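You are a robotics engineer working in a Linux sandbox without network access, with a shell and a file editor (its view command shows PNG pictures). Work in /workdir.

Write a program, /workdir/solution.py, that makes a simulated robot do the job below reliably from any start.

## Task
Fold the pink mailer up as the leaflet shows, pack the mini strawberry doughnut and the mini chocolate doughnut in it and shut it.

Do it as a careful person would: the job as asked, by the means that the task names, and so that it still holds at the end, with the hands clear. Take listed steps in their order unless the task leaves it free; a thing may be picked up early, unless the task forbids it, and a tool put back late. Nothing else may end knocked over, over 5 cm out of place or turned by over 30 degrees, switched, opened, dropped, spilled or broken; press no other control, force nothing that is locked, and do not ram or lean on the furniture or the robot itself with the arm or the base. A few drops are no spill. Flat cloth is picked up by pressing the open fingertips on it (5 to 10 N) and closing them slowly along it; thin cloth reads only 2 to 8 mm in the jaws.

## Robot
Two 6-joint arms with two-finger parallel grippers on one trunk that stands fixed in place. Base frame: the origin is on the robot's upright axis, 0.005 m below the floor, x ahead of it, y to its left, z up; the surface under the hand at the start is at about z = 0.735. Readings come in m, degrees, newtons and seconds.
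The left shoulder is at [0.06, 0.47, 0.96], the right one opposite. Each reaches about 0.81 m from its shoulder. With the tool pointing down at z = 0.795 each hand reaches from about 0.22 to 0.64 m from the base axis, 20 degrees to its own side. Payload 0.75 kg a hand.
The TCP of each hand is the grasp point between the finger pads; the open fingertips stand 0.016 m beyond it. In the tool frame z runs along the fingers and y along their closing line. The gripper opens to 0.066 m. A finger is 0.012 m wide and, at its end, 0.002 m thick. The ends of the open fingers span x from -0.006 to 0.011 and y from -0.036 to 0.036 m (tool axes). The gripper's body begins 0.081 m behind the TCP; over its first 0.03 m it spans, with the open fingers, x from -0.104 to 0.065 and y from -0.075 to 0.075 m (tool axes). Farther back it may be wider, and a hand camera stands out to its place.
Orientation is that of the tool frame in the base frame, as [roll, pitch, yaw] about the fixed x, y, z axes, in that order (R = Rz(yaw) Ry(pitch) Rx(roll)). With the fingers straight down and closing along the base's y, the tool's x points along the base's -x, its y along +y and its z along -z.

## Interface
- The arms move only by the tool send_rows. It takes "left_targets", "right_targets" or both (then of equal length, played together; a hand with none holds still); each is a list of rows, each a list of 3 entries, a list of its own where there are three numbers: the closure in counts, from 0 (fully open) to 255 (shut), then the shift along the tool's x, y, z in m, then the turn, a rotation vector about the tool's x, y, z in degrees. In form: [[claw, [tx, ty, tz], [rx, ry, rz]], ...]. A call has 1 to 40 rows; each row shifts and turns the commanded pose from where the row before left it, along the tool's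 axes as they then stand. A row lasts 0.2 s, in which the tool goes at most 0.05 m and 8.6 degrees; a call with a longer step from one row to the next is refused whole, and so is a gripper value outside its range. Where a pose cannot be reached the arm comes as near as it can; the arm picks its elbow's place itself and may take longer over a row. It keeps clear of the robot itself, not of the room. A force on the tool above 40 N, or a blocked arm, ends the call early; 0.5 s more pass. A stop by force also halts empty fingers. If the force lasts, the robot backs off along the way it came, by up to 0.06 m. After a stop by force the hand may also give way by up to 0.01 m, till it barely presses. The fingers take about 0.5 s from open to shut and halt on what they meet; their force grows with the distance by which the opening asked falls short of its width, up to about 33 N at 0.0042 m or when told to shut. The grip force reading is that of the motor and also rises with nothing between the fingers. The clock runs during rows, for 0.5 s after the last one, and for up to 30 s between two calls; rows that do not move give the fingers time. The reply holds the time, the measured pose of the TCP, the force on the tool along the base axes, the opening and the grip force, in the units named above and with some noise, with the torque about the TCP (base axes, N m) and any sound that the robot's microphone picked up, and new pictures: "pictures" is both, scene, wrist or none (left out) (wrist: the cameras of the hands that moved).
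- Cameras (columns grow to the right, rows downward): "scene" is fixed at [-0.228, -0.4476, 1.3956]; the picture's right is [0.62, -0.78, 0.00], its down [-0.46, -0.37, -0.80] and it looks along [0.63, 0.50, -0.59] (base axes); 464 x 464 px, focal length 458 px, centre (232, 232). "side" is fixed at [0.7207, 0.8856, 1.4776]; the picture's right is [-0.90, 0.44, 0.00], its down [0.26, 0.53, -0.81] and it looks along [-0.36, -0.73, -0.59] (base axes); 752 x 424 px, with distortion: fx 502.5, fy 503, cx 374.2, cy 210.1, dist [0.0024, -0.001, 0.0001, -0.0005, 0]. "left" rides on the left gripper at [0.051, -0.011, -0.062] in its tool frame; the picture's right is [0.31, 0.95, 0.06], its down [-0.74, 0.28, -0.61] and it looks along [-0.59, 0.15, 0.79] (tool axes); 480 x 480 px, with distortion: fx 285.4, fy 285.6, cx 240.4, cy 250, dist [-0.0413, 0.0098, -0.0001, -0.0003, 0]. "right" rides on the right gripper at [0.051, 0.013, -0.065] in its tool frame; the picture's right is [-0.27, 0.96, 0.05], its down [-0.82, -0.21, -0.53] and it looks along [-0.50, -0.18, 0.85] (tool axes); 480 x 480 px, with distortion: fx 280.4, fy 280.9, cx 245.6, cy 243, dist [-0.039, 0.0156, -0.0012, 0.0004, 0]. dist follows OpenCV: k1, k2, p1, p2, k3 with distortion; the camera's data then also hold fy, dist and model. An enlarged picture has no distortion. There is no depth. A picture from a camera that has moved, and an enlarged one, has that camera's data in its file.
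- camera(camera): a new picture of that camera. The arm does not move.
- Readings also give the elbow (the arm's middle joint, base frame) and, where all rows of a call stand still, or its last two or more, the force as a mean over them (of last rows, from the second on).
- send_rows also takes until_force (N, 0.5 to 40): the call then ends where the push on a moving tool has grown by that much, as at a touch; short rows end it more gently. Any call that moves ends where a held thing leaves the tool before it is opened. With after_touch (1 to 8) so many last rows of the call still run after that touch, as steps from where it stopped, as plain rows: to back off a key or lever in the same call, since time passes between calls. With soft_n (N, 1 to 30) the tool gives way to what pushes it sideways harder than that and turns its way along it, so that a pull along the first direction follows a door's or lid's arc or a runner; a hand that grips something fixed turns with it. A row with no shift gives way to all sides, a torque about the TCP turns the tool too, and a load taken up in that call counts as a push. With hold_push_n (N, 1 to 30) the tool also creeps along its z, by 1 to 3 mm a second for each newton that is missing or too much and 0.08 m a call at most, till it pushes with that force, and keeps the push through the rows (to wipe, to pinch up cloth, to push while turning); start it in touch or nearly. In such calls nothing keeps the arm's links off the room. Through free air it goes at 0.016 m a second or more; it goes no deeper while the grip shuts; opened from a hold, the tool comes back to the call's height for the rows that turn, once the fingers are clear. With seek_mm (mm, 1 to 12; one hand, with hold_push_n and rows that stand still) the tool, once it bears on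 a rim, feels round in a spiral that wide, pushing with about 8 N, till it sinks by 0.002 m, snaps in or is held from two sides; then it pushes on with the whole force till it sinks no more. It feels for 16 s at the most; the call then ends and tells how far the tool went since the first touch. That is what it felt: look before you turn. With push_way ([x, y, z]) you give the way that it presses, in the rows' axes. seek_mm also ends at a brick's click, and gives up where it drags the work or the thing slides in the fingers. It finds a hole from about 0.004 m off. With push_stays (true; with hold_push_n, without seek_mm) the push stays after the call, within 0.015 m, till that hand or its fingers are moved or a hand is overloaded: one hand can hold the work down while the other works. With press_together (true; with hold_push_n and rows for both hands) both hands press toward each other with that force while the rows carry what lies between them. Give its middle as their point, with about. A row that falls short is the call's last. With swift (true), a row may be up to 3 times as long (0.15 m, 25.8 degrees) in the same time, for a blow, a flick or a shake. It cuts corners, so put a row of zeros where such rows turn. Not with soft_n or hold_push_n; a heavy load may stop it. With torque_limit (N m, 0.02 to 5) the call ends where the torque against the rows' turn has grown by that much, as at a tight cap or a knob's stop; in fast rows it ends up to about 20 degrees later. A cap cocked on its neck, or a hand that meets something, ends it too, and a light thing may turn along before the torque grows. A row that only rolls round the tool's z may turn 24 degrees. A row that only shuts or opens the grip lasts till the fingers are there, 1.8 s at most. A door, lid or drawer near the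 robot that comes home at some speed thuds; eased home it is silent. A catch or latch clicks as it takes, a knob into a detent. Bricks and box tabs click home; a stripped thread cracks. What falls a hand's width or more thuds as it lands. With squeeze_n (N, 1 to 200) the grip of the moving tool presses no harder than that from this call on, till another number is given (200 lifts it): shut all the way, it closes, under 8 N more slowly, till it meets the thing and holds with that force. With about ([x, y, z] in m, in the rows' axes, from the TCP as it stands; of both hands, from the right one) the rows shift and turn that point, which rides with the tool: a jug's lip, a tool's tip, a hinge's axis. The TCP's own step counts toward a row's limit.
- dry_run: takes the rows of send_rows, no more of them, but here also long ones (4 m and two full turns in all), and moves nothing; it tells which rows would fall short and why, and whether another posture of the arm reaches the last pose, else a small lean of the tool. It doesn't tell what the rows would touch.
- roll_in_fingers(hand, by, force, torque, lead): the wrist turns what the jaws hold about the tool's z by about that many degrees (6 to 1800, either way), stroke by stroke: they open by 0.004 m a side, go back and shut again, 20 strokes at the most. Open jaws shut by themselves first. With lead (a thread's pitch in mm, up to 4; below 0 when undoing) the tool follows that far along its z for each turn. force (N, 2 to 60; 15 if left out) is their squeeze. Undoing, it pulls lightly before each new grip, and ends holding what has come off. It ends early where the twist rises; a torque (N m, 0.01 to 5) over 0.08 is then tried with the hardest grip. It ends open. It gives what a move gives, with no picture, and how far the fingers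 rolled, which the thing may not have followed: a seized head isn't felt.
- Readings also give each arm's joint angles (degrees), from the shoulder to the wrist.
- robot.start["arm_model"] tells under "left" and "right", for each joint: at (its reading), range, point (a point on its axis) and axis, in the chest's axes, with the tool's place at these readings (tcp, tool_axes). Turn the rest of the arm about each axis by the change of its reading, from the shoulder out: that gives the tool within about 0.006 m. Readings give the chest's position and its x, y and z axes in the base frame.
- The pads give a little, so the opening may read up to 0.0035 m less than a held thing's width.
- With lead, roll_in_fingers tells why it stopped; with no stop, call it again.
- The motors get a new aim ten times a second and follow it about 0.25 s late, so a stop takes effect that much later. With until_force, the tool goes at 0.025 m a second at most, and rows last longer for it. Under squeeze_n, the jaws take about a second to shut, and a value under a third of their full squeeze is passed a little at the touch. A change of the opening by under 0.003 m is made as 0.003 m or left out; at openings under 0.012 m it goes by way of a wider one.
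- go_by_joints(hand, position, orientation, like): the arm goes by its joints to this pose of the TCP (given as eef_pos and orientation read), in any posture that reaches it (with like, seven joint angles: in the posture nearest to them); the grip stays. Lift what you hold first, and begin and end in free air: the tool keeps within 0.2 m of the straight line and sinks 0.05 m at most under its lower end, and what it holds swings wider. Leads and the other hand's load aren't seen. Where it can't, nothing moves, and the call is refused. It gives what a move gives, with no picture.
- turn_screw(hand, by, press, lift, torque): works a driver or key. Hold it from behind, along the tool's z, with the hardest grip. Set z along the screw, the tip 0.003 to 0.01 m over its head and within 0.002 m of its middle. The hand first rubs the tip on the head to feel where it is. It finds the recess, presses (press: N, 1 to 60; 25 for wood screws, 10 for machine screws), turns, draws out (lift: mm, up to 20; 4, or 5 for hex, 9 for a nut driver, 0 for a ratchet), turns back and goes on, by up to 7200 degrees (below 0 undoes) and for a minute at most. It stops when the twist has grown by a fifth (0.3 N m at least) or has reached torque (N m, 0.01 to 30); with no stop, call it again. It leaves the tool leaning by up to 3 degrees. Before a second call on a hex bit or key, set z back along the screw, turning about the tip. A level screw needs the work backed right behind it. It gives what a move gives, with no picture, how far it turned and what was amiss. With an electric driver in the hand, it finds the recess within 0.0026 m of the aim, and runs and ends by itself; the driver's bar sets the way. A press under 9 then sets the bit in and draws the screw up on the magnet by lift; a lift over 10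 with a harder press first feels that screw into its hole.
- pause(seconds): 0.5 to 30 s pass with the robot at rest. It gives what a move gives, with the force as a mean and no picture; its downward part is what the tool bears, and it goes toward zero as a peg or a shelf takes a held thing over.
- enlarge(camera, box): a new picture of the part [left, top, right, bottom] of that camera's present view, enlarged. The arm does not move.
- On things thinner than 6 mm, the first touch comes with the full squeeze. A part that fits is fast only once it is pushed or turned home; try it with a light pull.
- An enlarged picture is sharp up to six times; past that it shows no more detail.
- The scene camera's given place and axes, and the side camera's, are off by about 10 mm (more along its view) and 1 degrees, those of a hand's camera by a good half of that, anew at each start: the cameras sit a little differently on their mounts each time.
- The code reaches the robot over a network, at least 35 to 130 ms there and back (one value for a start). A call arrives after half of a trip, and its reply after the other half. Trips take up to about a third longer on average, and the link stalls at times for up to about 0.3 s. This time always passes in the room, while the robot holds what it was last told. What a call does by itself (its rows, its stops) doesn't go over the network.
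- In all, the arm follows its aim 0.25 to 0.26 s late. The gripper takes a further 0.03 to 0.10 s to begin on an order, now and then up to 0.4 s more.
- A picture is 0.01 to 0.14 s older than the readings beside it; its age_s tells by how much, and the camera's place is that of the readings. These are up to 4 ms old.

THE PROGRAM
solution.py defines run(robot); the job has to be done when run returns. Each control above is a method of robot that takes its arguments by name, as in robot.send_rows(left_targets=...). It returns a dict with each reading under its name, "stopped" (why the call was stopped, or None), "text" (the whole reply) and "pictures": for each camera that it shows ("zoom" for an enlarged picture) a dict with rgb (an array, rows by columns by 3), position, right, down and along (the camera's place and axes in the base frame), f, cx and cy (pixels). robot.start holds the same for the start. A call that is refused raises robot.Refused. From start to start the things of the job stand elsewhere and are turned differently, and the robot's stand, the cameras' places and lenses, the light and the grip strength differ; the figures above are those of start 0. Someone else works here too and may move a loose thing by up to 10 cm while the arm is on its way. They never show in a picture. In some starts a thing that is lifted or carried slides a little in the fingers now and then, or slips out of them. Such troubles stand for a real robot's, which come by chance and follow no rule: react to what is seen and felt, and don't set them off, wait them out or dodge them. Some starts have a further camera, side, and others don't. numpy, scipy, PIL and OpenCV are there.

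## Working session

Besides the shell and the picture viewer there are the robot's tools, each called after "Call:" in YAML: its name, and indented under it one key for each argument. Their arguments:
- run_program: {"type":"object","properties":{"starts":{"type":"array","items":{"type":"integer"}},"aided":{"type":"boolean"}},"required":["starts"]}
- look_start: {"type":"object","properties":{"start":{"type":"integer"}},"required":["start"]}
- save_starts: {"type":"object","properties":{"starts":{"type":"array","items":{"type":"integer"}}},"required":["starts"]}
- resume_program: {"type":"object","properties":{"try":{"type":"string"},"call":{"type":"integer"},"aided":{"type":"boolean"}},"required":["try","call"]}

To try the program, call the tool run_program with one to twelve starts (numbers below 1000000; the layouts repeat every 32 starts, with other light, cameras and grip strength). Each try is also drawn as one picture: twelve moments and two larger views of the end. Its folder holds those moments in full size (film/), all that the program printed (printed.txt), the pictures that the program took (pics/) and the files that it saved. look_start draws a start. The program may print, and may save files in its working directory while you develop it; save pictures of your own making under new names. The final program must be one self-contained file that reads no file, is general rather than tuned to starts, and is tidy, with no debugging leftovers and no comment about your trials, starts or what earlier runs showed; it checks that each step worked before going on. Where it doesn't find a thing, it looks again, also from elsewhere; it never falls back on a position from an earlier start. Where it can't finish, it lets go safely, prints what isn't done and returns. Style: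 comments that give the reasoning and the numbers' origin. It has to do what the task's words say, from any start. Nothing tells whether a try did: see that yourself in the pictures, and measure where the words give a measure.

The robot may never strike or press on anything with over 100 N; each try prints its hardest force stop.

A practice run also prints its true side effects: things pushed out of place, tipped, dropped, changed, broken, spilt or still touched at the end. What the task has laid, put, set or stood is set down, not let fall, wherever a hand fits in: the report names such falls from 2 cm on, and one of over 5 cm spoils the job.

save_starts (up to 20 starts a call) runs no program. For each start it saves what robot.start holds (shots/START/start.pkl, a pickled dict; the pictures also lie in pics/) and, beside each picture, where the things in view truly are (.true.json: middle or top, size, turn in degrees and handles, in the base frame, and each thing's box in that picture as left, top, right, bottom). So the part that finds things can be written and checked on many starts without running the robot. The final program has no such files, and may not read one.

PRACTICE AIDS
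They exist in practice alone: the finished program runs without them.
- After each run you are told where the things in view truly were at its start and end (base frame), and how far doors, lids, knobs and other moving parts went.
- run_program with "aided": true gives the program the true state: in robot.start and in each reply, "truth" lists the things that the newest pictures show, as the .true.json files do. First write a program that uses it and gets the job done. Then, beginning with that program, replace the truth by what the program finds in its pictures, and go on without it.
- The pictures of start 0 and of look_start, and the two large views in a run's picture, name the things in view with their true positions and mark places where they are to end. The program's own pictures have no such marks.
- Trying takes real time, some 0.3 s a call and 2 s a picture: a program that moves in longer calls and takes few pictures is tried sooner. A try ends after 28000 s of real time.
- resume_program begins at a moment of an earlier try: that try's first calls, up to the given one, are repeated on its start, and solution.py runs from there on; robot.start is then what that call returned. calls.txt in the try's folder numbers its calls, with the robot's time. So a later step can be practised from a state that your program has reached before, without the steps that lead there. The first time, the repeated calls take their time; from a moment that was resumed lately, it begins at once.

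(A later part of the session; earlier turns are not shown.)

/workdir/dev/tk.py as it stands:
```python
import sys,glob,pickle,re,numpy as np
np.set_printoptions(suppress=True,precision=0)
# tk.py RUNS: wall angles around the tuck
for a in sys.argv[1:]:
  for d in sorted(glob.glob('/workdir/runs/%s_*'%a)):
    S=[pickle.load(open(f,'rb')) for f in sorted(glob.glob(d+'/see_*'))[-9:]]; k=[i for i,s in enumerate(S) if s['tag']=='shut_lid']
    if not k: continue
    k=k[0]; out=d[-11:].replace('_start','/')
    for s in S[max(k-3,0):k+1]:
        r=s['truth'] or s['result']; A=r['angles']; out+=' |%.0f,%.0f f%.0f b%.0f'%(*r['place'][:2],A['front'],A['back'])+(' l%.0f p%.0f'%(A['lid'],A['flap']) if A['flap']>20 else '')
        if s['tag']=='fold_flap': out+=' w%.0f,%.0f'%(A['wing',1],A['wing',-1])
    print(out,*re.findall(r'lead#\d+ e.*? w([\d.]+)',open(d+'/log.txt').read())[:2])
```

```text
truly, at the start (base frame, m): pink mailer middle [0.341, 0.099, 0.733], turned -77.0 degrees; mini strawberry doughnut middle [0.43, -0.265, 0.746], turned 111.0 degrees; pink mailer inside top [0.345, 0.1, 0.734], turned -77.0 degrees; mini chocolate doughnut middle [0.509, 0.284, 0.746], turned 120.0 degrees; pink mailer left back ear middle [0.395, 0.225, 0.733], turned to 0.0 degrees (shut 90.0, open 0.0); pink mailer left outer wall middle [0.311, 0.224, 0.733], turned to -0.0 degrees (shut 90.0, open 0.0); pink mailer left wall top middle [0.302, 0.262, 0.733], turned to -0.0 degrees (shut 90.0, open 0.0); pink mailer left inner wall middle [0.293, 0.299, 0.733], turned to -0.0 degrees (shut 90.0, open 0.0); pink mailer left lid wing middle [0.475, 0.241, 0.733], turned to 0.0 degrees (shut 90.0, open 0.0); pink mailer back wall middle [0.422, 0.118, 0.733], turned to -0.0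 degrees (shut 90.0, open 0.0); pink mailer left front ear middle [0.236, 0.188, 0.733], turned to -0.0 degrees (shut 90.0, open 0.0); pink mailer lid middle [0.501, 0.137, 0.733], turned to -0.0 degrees (shut 90.0, open 0.0); pink mailer right front ear middle [0.288, -0.028, 0.733], turned to -0.0 degrees (shut 90.0, open 0.0); pink mailer front wall middle [0.261, 0.08, 0.733], turned to -0.0 degrees (shut 90.0, open 0.0); pink mailer right wall top middle [0.38, -0.065, 0.733], turned to -0.0 degrees (shut 90.0, open 0.0); pink mailer right outer wall middle [0.371, -0.027, 0.733], turned to -0.0 degrees (shut 90.0, open 0.0)
truly, at the end (base frame, m): pink mailer middle [0.365, 0.043, 0.733], turned -88.0 degrees; mini strawberry doughnut middle [0.371, 0.007, 0.749], turned -177.0 degrees; pink mailer inside top [0.369, 0.043, 0.735], turned -88.0 degrees; mini chocolate doughnut middle [0.366, 0.082, 0.749], turned 4.0 degrees; pink mailer right wall top middle [0.369, -0.047, 0.804], turned to 94.3 degrees (shut 90.0, open 0.0); pink mailer left wall top middle [0.361, 0.133, 0.804], turned to 94.8 degrees (shut 90.0, open 0.0); pink mailer right outer wall middle [0.369, -0.05, 0.769], turned to 89.6 degrees (shut 90.0, open 0.0); pink mailer left outer wall middle [0.361, 0.136, 0.769], turned to 89.6 degrees (shut 90.0, open 0.0); pink mailer right lid wing middle [0.371, -0.034, 0.777], turned to 101.0 degrees (shut 90.0, open 0.0); pink mailer left lid wing middle [0.365, 0.12, 0.777], turned to 101.1 degrees (shut 90.0, open 0.0); pink mailer right front ear middle [0.342, -0.048, 0.767], turned to 89.6 degrees (shut 90.0, open 0.0); pink mailer right inner wall middle [0.369, -0.043, 0.769], turned to 85.1 degrees (shut 90.0, open 0.0); pink mailer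 left inner wall middle [0.362, 0.129, 0.769], turned to 84.6 degrees (shut 90.0, open 0.0); pink mailer left front ear middle [0.334, 0.132, 0.767], turned to 89.5 degrees (shut 90.0, open 0.0); pink mailer left back ear middle [0.387, 0.134, 0.767], turned to 89.4 degrees (shut 90.0, open 0.0); pink mailer right back ear middle [0.395, -0.046, 0.767], turned to 89.4 degrees (shut 90.0, open 0.0)
truly, parts that move: pink mailer left back ear turns from 90 (shut) to 0 (open) degrees: 0 at the start, -3.1 to 154 on the way, 89.4 at the end; pink mailer left outer wall turns from 90 (shut) to 0 (open) degrees: -0 at the start, -0 to 90.6 on the way, 89.6 at the end; pink mailer left wall top turns from 90 (shut) to 0 (open) degrees: -0 at the start, -0 to 99.3 on the way, 94.8 at the end; pink mailer left inner wall turns from 90 (shut) to 0 (open) degrees: -0 at the start, -0 to 110.5 on the way, 84.6 at the end; pink mailer left lid wing turns from 90 (shut) to 0 (open) degrees: 0 at the start, -0.7 to 172 on the way, 101.1 at the end; pink mailer back wall turns from 90 (shut) to 0 (open) degrees: -0 at the start, -0 to 136.8 on the way, 91.1 at the end; pink mailer left front ear turns from 90 (shut) to 0 (open) degrees: -0 at the start, -0.6 to 162.4 on the way, 89.5 at the end; pink mailer lid turns from 90 (shut) to 0 (open) degrees: -0 at the start, -4 to 91.5 on the way, 91.5 at the end

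start 89: the program ran to its end; ended at 1422 s after 680 calls; force stops 0; side effects: none; picture: runs/073_start89/film.png
truly, at the start (base frame, m): pink mailer middle [0.289, -0.044, 0.738], turned -125.0 degrees; mini strawberry doughnut middle [0.447, -0.284, 0.751], turned -93.0 degrees; pink mailer inside top [0.293, -0.047, 0.74], turned -125.0 degrees; mini chocolate doughnut middle [0.453, 0.17, 0.751], turned -166.0 degrees; pink mailer left outer wall middle [0.364, 0.061, 0.738], turned to -0.0 degrees (shut 90.0, open 0.0); pink mailer left wall top middle [0.386, 0.093, 0.738], turned to -0.0 degrees (shut 90.0, open 0.0); pink mailer left front ear middle [0.287, 0.093, 0.738], turned to -0.0 degrees (shut 90.0, open 0.0); pink mailer left inner wall middle [0.408, 0.124, 0.738], turned to -0.0 degrees (shut 90.0, open 0.0); pink mailer left back ear middle [0.42, -0.001, 0.738], turned to 0.0 degrees (shut 90.0, open 0.0); pink mailer front wall middle [0.222, 0.003, 0.738], turned to 0.0 degrees (shut 90.0, open 0.0); pink mailer back wall middle [0.357, -0.092, 0.738], turned to -0.0 degrees (shut 90.0, open 0.0); pink mailer left lid wing middle [0.485, -0.05, 0.738], turned to 0.0 degrees (shut 90.0, open 0.0); pink mailer right back ear middle [0.292, -0.182, 0.738], turned to 0.0 degrees (shut 90.0, open 0.0); pink mailer right lid wing middle [0.361, -0.227, 0.738], turned to 0.0 degrees (shut 90.0, open 0.0); pink mailer right outer wall middle [0.215, -0.15, 0.738], turned to -0.0 degrees (shut 90.0, open 0.0); pink mailer lid middle [0.424, -0.139, 0.738], turned to -0.0 degrees (shut 90.0, open 0.0)
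truly, at the end (base frame, m): pink mailer middle [0.368, -0.046, 0.738], turned -87.0 degrees; mini strawberry doughnut middle [0.373, -0.086, 0.754], turned -90.0 degrees; pink mailer inside top [0.372, -0.046, 0.74], turned -87.0 degrees; mini chocolate doughnut middle [0.368, -0.004, 0.754], turned -175.0 degrees; pink mailer left wall top middle [0.364, 0.044, 0.809], turned to 94.8 degrees (shut 90.0, open 0.0); pink mailer right wall top middle [0.372, -0.136, 0.809], turned to 94.6 degrees (shut 90.0, open 0.0); pink mailer left outer wall middle [0.364, 0.047, 0.774], turned to 89.6 degrees (shut 90.0, open 0.0); pink mailer right outer wall middle [0.372, -0.14, 0.774], turned to 89.6 degrees (shut 90.0, open 0.0); pink mailer left lid wing middle [0.367, 0.031, 0.782], turned to 101.0 degrees (shut 90.0, open 0.0); pink mailer left inner wall middle [0.364, 0.04, 0.774], turned to 84.6 degrees (shut 90.0, open 0.0); pink mailer right lid wing middle [0.374, -0.124, 0.782], turned to 99.6 degrees (shut 90.0, open 0.0); pink mailer left front ear middle [0.337, 0.042, 0.773], turned to 89.4 degrees (shut 90.0, open 0.0); pink mailer right front ear middle [0.345, -0.138, 0.773], turned to 89.4 degrees (shut 90.0, open 0.0); pink mailer left back ear middle [0.39, 0.045, 0.772], turned to 89.4 degrees (shut 90.0, open 0.0); pink mailer right inner wall middle [0.372, -0.133, 0.774], turned to 84.8 degrees (shut 90.0, open 0.0); pink mailer right back ear middle [0.398, -0.135, 0.772], turned to 89.4 degrees (shut 90.0, open 0.0)
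truly, parts that move: pink mailer left outer wall turns from 90 (shut) to 0 (open) degrees: -0 at the start, -0 to 90.8 on the way, 89.6 at the end; pink mailer left wall top turns from 90 (shut) to 0 (open) degrees: -0 at the start, -0 to 99.3 on the way, 94.8 at the end; pink mailer left front ear turns from 90 (shut) to 0 (open) degrees: -0 at the start, -1.4 to 170.9 on the way, 89.4 at the end; pink mailer left inner wall turns from 90 (shut) to 0 (open) degrees: -0 at the start, -0 to 100.4 on the way, 84.6 at the end; pink mailer left back ear turns from 90 (shut) to 0 (open) degrees: 0 at the start, -3.8 to 153.9 on the way, 89.4 at the end; pink mailer front wall turns from 90 (shut) to 0 (open) degrees: 0 at the start, 0 to 135.5 on the way, 89.3 at the end; pink mailer back wall turns from 90 (shut) to 0 (open) degrees: -0 at the start, -0 to 137.4 on the way, 91.1 at the end; pink mailer left lid wing turns from 90 (shut) to 0 (open) degrees: 0 at the start, -2 to 171.9 on the way, 101 at the end

start 90: the program ran to its end; ended at 1523 s after 728 calls; force stops 0; side effects: none; picture: runs/073_start90/film.png
truly, at the start (base frame, m): pink mailer middle [0.337, 0.201, 0.722], turned -95.0 degrees; mini strawberry doughnut middle [0.464, 0.394, 0.735], turned -157.0 degrees; pink mailer inside top [0.341, 0.201, 0.723], turned -95.0 degrees; mini chocolate doughnut middle [0.488, -0.086, 0.735], turned -34.0 degrees; hopper lid middle [0.522, -0.506, 0.737], turned -76.0 degrees; pink mailer left inner wall middle [0.354, 0.406, 0.722], turned to -0.0 degrees (shut 90.0, open 0.0); pink mailer left wall top middle [0.351, 0.368, 0.722], turned to -0.0 degrees (shut 90.0, open 0.0); pink mailer left outer wall middle [0.348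, 0.33, 0.722], turned to -0.0 degrees (shut 90.0, open 0.0); draining board middle [0.613, -0.62, 0.729], turned -81.0 degrees; pink mailer left front ear middle [0.265, 0.318, 0.722], turned to -0.0 degrees (shut 90.0, open 0.0); pink mailer left back ear middle [0.427, 0.305, 0.722], turned to 0.0 degrees (shut 90.0, open 0.0); pink mailer left lid wing middle [0.509, 0.295, 0.722], turned to 0.0 degrees (shut 90.0, open 0.0); pink mailer front wall middle [0.255, 0.208, 0.722], turned to -0.0 degrees (shut 90.0, open 0.0); pink mailer back wall middle [0.42, 0.194, 0.722], turned to -0.0 degrees (shut 90.0, open 0.0); pink mailer lid middle [0.501, 0.188, 0.722], turned to -0.0 degrees (shut 90.0, open 0.0); filler base middle [0.63, -0.845, 0.751], turned -81.0 degrees
truly, at the end (base frame, m): pink mailer middle [0.351, 0.03, 0.722], turned -89.0 degrees; mini strawberry doughnut middle [0.35, 0.067, 0.738], turned -178.0 degrees; mini chocolate doughnut middle [0.349, -0.007, 0.738], turned -98.0 degrees; pink mailer right wall top middle [0.352, -0.06, 0.792], turned to 94.8 degrees (shut 90.0, open 0.0); pink mailer left wall top middle [0.35, 0.12, 0.792], turned to 94.7 degrees (shut 90.0, open 0.0); pink mailer right outer wall middle [0.352, -0.064, 0.757], turned to 89.6 degrees (shut 90.0, open 0.0); pink mailer right lid wing middle [0.355, -0.047, 0.765], turned to 101.2 degrees (shut 90.0, open 0.0); pink mailer left outer wall middle [0.35, 0.123, 0.757], turned to 89.6 degrees (shut 90.0, open 0.0); pink mailer right inner wall middle [0.352, -0.057, 0.758], turned to 84.6 degrees (shut 90.0, open 0.0); pink mailer left lid wing middle [0.353, 0.108, 0.765], turned to 97.9 degrees (shut 90.0, open 0.0); pink mailer right back ear middle [0.378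, -0.06, 0.755], turned to 89.4 degrees (shut 90.0, open 0.0); pink mailer left inner wall middle [0.35, 0.116, 0.758], turned to 84.7 degrees (shut 90.0, open 0.0); pink mailer left front ear middle [0.323, 0.12, 0.756], turned to 89.4 degrees (shut 90.0, open 0.0); pink mailer left back ear middle [0.376, 0.12, 0.755], turned to 89.4 degrees (shut 90.0, open 0.0); pink mailer lid middle [0.351, 0.03, 0.791], turned to 91.5 degrees (shut 90.0, open 0.0); pink mailer tuck flap middle [0.306, 0.029, 0.757], turned to 88.1 degrees (shut 90.0, open 0.0)
truly, parts that move: pink mailer left inner wall turns from 90 (shut) to 0 (open) degrees: -0 at the start, -0 to 101.8 on the way, 84.7 at the end; pink mailer left wall top turns from 90 (shut) to 0 (open) degrees: -0 at the start, -0 to 99.7 on the way, 94.7 at the end; pink mailer left outer wall turns from 90 (shut) to 0 (open) degrees: -0 at the start, -0 to 90.4 on the way, 89.6 at the end; pink mailer left front ear turns from 90 (shut) to 0 (open) degrees: -0 at the start, -0.7 to 158.9 on the way, 89.4 at the end; pink mailer left back ear turns from 90 (shut) to 0 (open) degrees: 0 at the start, -3.2 to 155.9 on the way, 89.4 at the end; pink mailer left lid wing turns from 90 (shut) to 0 (open) degrees: 0 at the start, -16.6 to 168.7 on the way, 97.9 at the end; pink mailer front wall turns from 90 (shut) to 0 (open) degrees: -0 at the start, -0 to 135.3 on the way, 89.3 at the end; pink mailer back wall turns from 90 (shut) to 0 (open) degrees: -0 at the start, -0 to 136.5 on the way, 91.1 at the end

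start 92: the program ran to its end; ended at 1622 s after 785 calls; force stops 0; side effects: none; picture: runs/073_start92/film.png
truly, at the start (base frame, m): pink mailer middle [0.379, -0.125, 0.733], turned -100.0 degrees; mini strawberry doughnut middle [0.507, 0.1, 0.746], turned 107.0 degrees; pink mailer inside top [0.383, -0.125, 0.734], turned -100.0 degrees; mini chocolate doughnut middle [0.533, -0.326, 0.746], turned -66.0 degrees; pink mailer right inner wall middle [0.345, -0.328, 0.733], turned to -0.0 degrees (shut 90.0, open 0.0); pink mailer right wall top middle [0.351, -0.29, 0.733], turned to -0.0 degrees (shut 90.0, open 0.0); pink mailer right outer wall middle [0.358, -0.252, 0.733], turned to -0.0 degrees (shut 90.0, open 0.0); pink mailer left front ear middle [0.317, -0.002, 0.733], turned to -0.0 degrees (shut 90.0, open 0.0); pink mailer right back ear middle [0.441, -0.247, 0.733], turned to 0.0 degrees (shut 90.0, open 0.0); pink mailer left outer wall middle [0.401, 0.003, 0.733], turned to -0.0 degrees (shut 90.0, open 0.0); pink mailer left wall top middle [0.407, 0.041, 0.733], turned to -0.0 degrees (shut 90.0, open 0.0); pink mailer front wall middle [0.298, -0.111, 0.733], turned to -0.0 degrees (shut 90.0, open 0.0); pink mailer right front ear middle [0.281, -0.22, 0.733], turned to -0.0 degrees (shut 90.0, open 0.0); pink mailer right lid wing middle [0.522, -0.258, 0.733], turned to 0.0 degrees (shut 90.0, open 0.0); pink mailer left inner wall middle [0.414, 0.078, 0.733], turned to -0.0 degrees (shut 90.0, open 0.0); pink mailer back wall middle [0.461, -0.139, 0.733], turned to -0.0 degrees (shut 90.0, open 0.0)
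truly, at the end (base frame, m): pink mailer middle [0.368, -0.041, 0.733], turned -87.0 degrees; mini strawberry doughnut middle [0.365, -0.007, 0.749], turned -173.0 degrees; pink mailer inside top [0.372, -0.041, 0.734], turned -87.0 degrees; pink mailer left wall top middle [0.364, 0.049, 0.804], turned to 94.8 degrees (shut 90.0, open 0.0); pink mailer right wall top middle [0.372, -0.131, 0.804], turned to 94.7 degrees (shut 90.0, open 0.0); pink mailer left outer wall middle [0.364, 0.052, 0.769], turned to 89.6 degrees (shut 90.0, open 0.0); pink mailer left lid wing middle [0.367, 0.036, 0.777], turned to 101.2 degrees (shut 90.0, open 0.0); pink mailer left inner wall middle [0.364, 0.045, 0.769], turned to 84.6 degrees (shut 90.0, open 0.0); pink mailer left front ear middle [0.337, 0.048, 0.767], turned to 89.4 degrees (shut 90.0, open 0.0); pink mailer left back ear middle [0.39, 0.05, 0.766], turned to 89.4 degrees (shut 90.0, open 0.0); pink mailer right outer wall middle [0.372, -0.134, 0.769], turned to 89.6 degrees (shut 90.0, open 0.0); pink mailer right lid wing middle [0.374, -0.121, 0.776], turned to 92.9 degrees (shut 90.0, open 0.0); pink mailer right front ear middle [0.345, -0.132, 0.767], turned to 89.4 degrees (shut 90.0, open 0.0); pink mailer right inner wall middle [0.372, -0.127, 0.769], turned to 84.7 degrees (shut 90.0, open 0.0); pink mailer right back ear middle [0.398, -0.13, 0.766], turned to 89.4 degrees (shut 90.0, open 0.0); pink mailer lid middle [0.368, -0.041, 0.802], turned to 91.5 degrees (shut 90.0, open 0.0)
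truly, parts that move: pink mailer right inner wall turns from 90 (shut) to 0 (open) degrees: -0 at the start, -0 to 109.1 on the way, 84.7 at the end; pink mailer right wall top turns from 90 (shut) to 0 (open) degrees: -0 at the start, -0 to 99.6 on the way, 94.7 at the end; pink mailer right outer wall turns from 90 (shut) to 0 (open) degrees: -0 at the start, -0 to 90.4 on the way, 89.6 at the end; pink mailer left front ear turns from 90 (shut) to 0 (open) degrees: -0 at the start, -1.2 to 167.8 on the way, 89.4 at the end; pink mailer right back ear turns from 90 (shut) to 0 (open) degrees: 0 at the start, -4.2 to 154 on the way, 89.4 at the end; pink mailer left outer wall turns from 90 (shut) to 0 (open) degrees: -0 at the start, -0 to 90.6 on the way, 89.6 at the end; pink mailer left wall top turns from 90 (shut) to 0 (open) degrees: -0 at the start, -0 to 99.1 on the way, 94.8 at the end; pink mailer front wall turns from 90 (shut) to 0 (open) degrees: -0 at the start, -0 to 135.3 on the way, 89.3 at the end
```

```bash
cd /workdir; dev/bad 073; python3 dev/tk.py 073
```

```text
== 49 (17) SAVED end 741
 the mailer is not seen as it should be
== 53 (21) SAVED end 629
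== 64 (0) SAVED end 801
 the mailer is not seen as it should be
== 67 (3) SAVED end 709
 a doughnut has been moved
== 73 (9) SAVED end 687
== 74 (10) SAVED end 724
 a doughnut has been moved
== 76 (12) SAVED end 653
== 79 (15) SAVED end 631
== 80 (16) SAVED end 654
== 89 (25) SAVED end 680
== 90 (26) SAVED end 728
== 92 (28) SAVED end 785
073/49 |360,28 f88 b90 l-1 p72 |360,29 f88 b89 l-1 p71 |363,30 f89 b89 l-1 p72 |362,29 f89 b89 l-0 p72 33.8 30.7
073/53 |367,45 f91 b89 l-2 p73 |367,45 f91 b88 l0 p72 |369,45 f90 b88 l-0 p73 |367,45 f88 b88 l1 p72 34.8 32.8
073/64 |362,-2 f91 b89 l1 p70 |362,-5 f90 b89 l-1 p71 |362,-5 f90 b89 l-1 p71 |358,-5 f90 b88 l-1 p73 34.9 32.6
073/67 |363,-2 f92 b89 l-1 p71 |363,-1 f92 b89 l0 p71 |364,-1 f91 b89 l-1 p72 |363,-3 f91 b89 l1 p71 33.7 31.5
073/73 |351,-25 f90 b90 l-1 p71 |354,-24 f92 b88 l2 p70 |355,-25 f93 b89 l1 p69 |355,-23 f92 b88 l2 p70 33.4 31.1
073/74 |364,3 f91 b89 l-1 p72 |363,2 f89 b88 l-1 p72 |363,2 f89 b88 l0 p71 |363,2 f89 b89 l-0 p72 33.7 31.1
073/76 |366,-15 f88 b91 l-3 p71 |365,-14 f89 b89 l1 p70 |369,-15 f90 b88 l0 p69 |369,-14 f91 b88 l1 p70 33.9 32.2
073/79 |365,-4 f88 b89 l0 p70 |366,-2 f88 b88 l2 p70 |368,-3 f88 b88 l2 p70 |367,-5 f88 b88 l2 p71 32.8 30.4
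073/80 |362,45 f90 b89 l-1 p70 |361,45 f89 b89 l0 p69 |361,45 f89 b89 l1 p69 |361,45 f89 b89 l0 p69 34.6 31.0
073/89 |367,-47 f88 b89 l-1 p73 |367,-48 f89 b90 l-3 p73 |369,-47 f88 b89 l-0 p73 |368,-48 f88 b89 l0 p73 33.1 30.8
073/90 |355,32 f88 b90 l-1 p71 |354,33 f88 b88 l1 p71 |356,32 f88 b88 l1 p69 |356,34 f88 b88 l2 p70 33.2 31.8
073/92 |368,-45 f89 b89 l-1 p72 |367,-43 f88 b88 l-0 p71 |370,-45 f88 b88 l1 p71 |372,-46 f85 b90 l-0 p71 34.8 31.0
```

```bash
cd /workdir && dev/lg 073 49 | cut -c1-220 | head -150
```

```text
cal [318.1 110.2 733.2 7.5] leaflet (array([629., 140., 733]), 4.0)
nut [466 332] [461 321 72]
nut [526 -164] [524 -176 102]
SAVED found 106
set_out#108 0.95 (318.4 110.4 7.6) 
place [360 30] side 1 table -456.0 flat 310.0
slide#110 0.97 (318.4 110.4 7.6) 
 slid#119 e[-0 3 1] w0.0 e[0 -0 -0] w0.0
slide_to#133 0.96 (314.5 37.1 1.4) 
cal [314.8 36.8 733 1.4] leaflet (array([631., 137., 733]), 4.0)
nut [466 332] [462 321 72]
nut [526 -164] [525 -176 102]
nut [462 321] [461 321 72]
under [2 -3]
 picked#262 e[-1 -2 -2] w50.8
nut [500 320] [503 321 72]
set_out#280 0.94 (315.2 36.9 1.4) 
SAVED out 280
hold_floor#285 0.92 (315.6 37.1 1.4) 
scoop_wall#296 0.91 (315.6 36.7 1.1) Lbe=29 Lw=2
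 gripped#304 e[-4 -0 -1] w2.1 e[-1 1 1] w0.0
 free#310 e[-3 -0 -1] w1.9
 up#311 e[-1 -2 1] w1.9
 dragged#314 e[-2 -2 0] w1.9
 down#315 e[-0 -1 -0] w1.9
bring_to#326 0.92 (360.4 31.5 0.2) back=49 Lbe=2 Lw=-0 Rfe=0
hold_floor#331 0.88 (360.3 30.6 0.3) 
scoop_wall#342 0.92 (360.7 30.5 0.5) Lfe=18
 gripped#350 e[1 3 -3] w2.7 e[1 1 0] w0.0
 free#356 e[-1 2 -3] w2.7
 peak#358 e[-1 0 -0] w2.5
 down#359 e[-1 1 -1] w2.5
fold_wall#368 0.90 (361.3 30.9 0.7) front=77 Lfe=5 Lbe=9 Rfe=-2
 peak#376 e[1 -0 1] w1.9
 down#377 e[-0 1 -0] w1.9
fold_wall#386 0.89 (362.6 31.4 1.0) back=71 flap=1 Lfe=8
SAVED walls 386
hold_front#392 0.82 (361.7 29.3 0.7) front=86
 round#399 e[2 1 -0] w0.0
fold_ear#408 0.84 (361.3 28.7 0.7) back=65 Lbe=91
 round#415 e[-2 -0 -2] w0.0
fold_ear#424 0.86 (362.9 27.3 -0.4) Lfe=94
hold_front#431 0.90 (362.1 28.0 -0.1) front=78
hold_front#437 0.82 (360.3 30.8 -0.6) front=86 Lbe=88
 round#444 e[2 -0 0] w0.0
fold_ear#453 0.83 (360.0 31.5 -0.5) back=62 Rbe=92
 round#460 e[-3 -1 -0] w0.0
fold_ear#469 0.86 (360.9 32.2 0.3) Rfe=95
SAVED ears 469
 rolled#477 e[2 2 1] w37.4
 >>#479 row 7 (right hand): LEFT
 pinch#482 e[-0 -1 -1] w8.3
 tilt#483 e[4 1 4] w14.4
roll_side#497 0.88 (364.9 32.8 1.1) front=88 Lfe=96 Lbe=90 Rbe=94 Ro=90 Rt=81 Ri=86
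hold_front#503 0.82 (362.2 29.9 0.4) Lo=1
 rolled#511 e[1 2 -1] w39.8
 pinch#514 e[2 -2 2] w8.3
 >>#515 heard: click
 tilt#515 e[2 2 1] w16.9
roll_side#529 0.86 (361.9 28.4 -0.4) Lbe=89 Lo=87 Lt=79 Li=98 Ro=88 Rt=76
SAVED rolls 529
hold_front#535 0.87 (362.5 29.9 -0.1) front=93 Lo=89
 squared#542 e[-1 1 -5] w0.0 e[-0 0 2] w2.4
 squared#543 e[-7 -2 -5] w0.0 e[5 -2 2] w2.5
 squared#544 e[0 -1 3] w0.0 e[4 -2 2] w2.4
 squared#545 e[0 -2 2] w0.0 e[4 -2 2] w2.4
square_up#560 0.79 (366.3 32.8 1.4) back=90 flap=2 Lt=76 Ro=81 Rt=75
seat_tabs#565 0.82 (367.5 32.2 0.3) front=90 Lo=85
 seated#569 e[0 -0 -1] w45.7 e[1 -1 -2] w45.6
seat_tabs#583 0.85 (371.7 32.5 2.8) Lw=-0 Lo=89 Lt=89 Li=91 Ro=89 Rt=87 Ri=89
SAVED box 583
nut [525 -176] [525 -176 102]
under [-1 -1]
 picked#594 e[1 -2 1] w50.8
pack#597 0.75 (371.3 33.0 2.9) front=92 Lt=87
pack#599 0.67 (371.5 33.3 3.1) front=89 Lo=95
 in#600 e[-0 -2 2] w50.4
pack#607 0.82 (369.1 32.5 3.4) Li=93
inside [-1 -35] true
nut [503 321] [503 321 72]
under [1 -3]
 picked#623 e[1 -2 -0] w50.7
pack#626 0.79 (368.9 31.6 3.1) Lw=1 Lo=89
pack#628 0.79 (368.2 31.6 3.6) lid=-0 Lw=-1
 in#629 e[1 -1 2] w50.7
pack#636 0.78 (365.7 32.8 3.5) 
inside [1 36] [5 -44] true
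SAVED packed 641
hold_front#647 0.66 (359.8 30.0 1.1) 
 flap#653 e[2 -1 2] w1.8
fold_flap#660 0.63 (360.3 28.4 0.4) flap=72
 round#665 e[3 2 -1] w0.0
fold_wing#678 0.31 (360.3 28.4 0.4) Lw=95
PRINT the mailer is not seen as it should be
achieve#687 0.78 (360.1 28.4 0.6) lid=-3 Lw=99 Rt=83
hold_front#693 0.88 (360.1 28.1 -0.3) 
 round#698 e[3 1 -0] w0.0
fold_wing#705 0.86 (359.9 28.7 -0.2) Rw=100
SAVED wings 705
tuck#712 0.77 (363.0 29.7 -1.8) 
shut_lid#716 0.90 (362.4 29.3 -1.8) 
 lead#723 e[0 1 5] w33.8
 lead#724 e[-2 -0 -1] w30.7
 lead#725 e[1 1 -2] w50.7
shut_lid#731 0.81 (366.3 31.5 -3.2) front=90 back=91 lid=68 flap=113 Ro=87
 lead#733 e[-2 -0 -0] w63.8
shut_lid#741 0.79 (365.2 33.3 -3.2) lid=91 flap=89 Lo=92
SAVED end 741
 end#741
```

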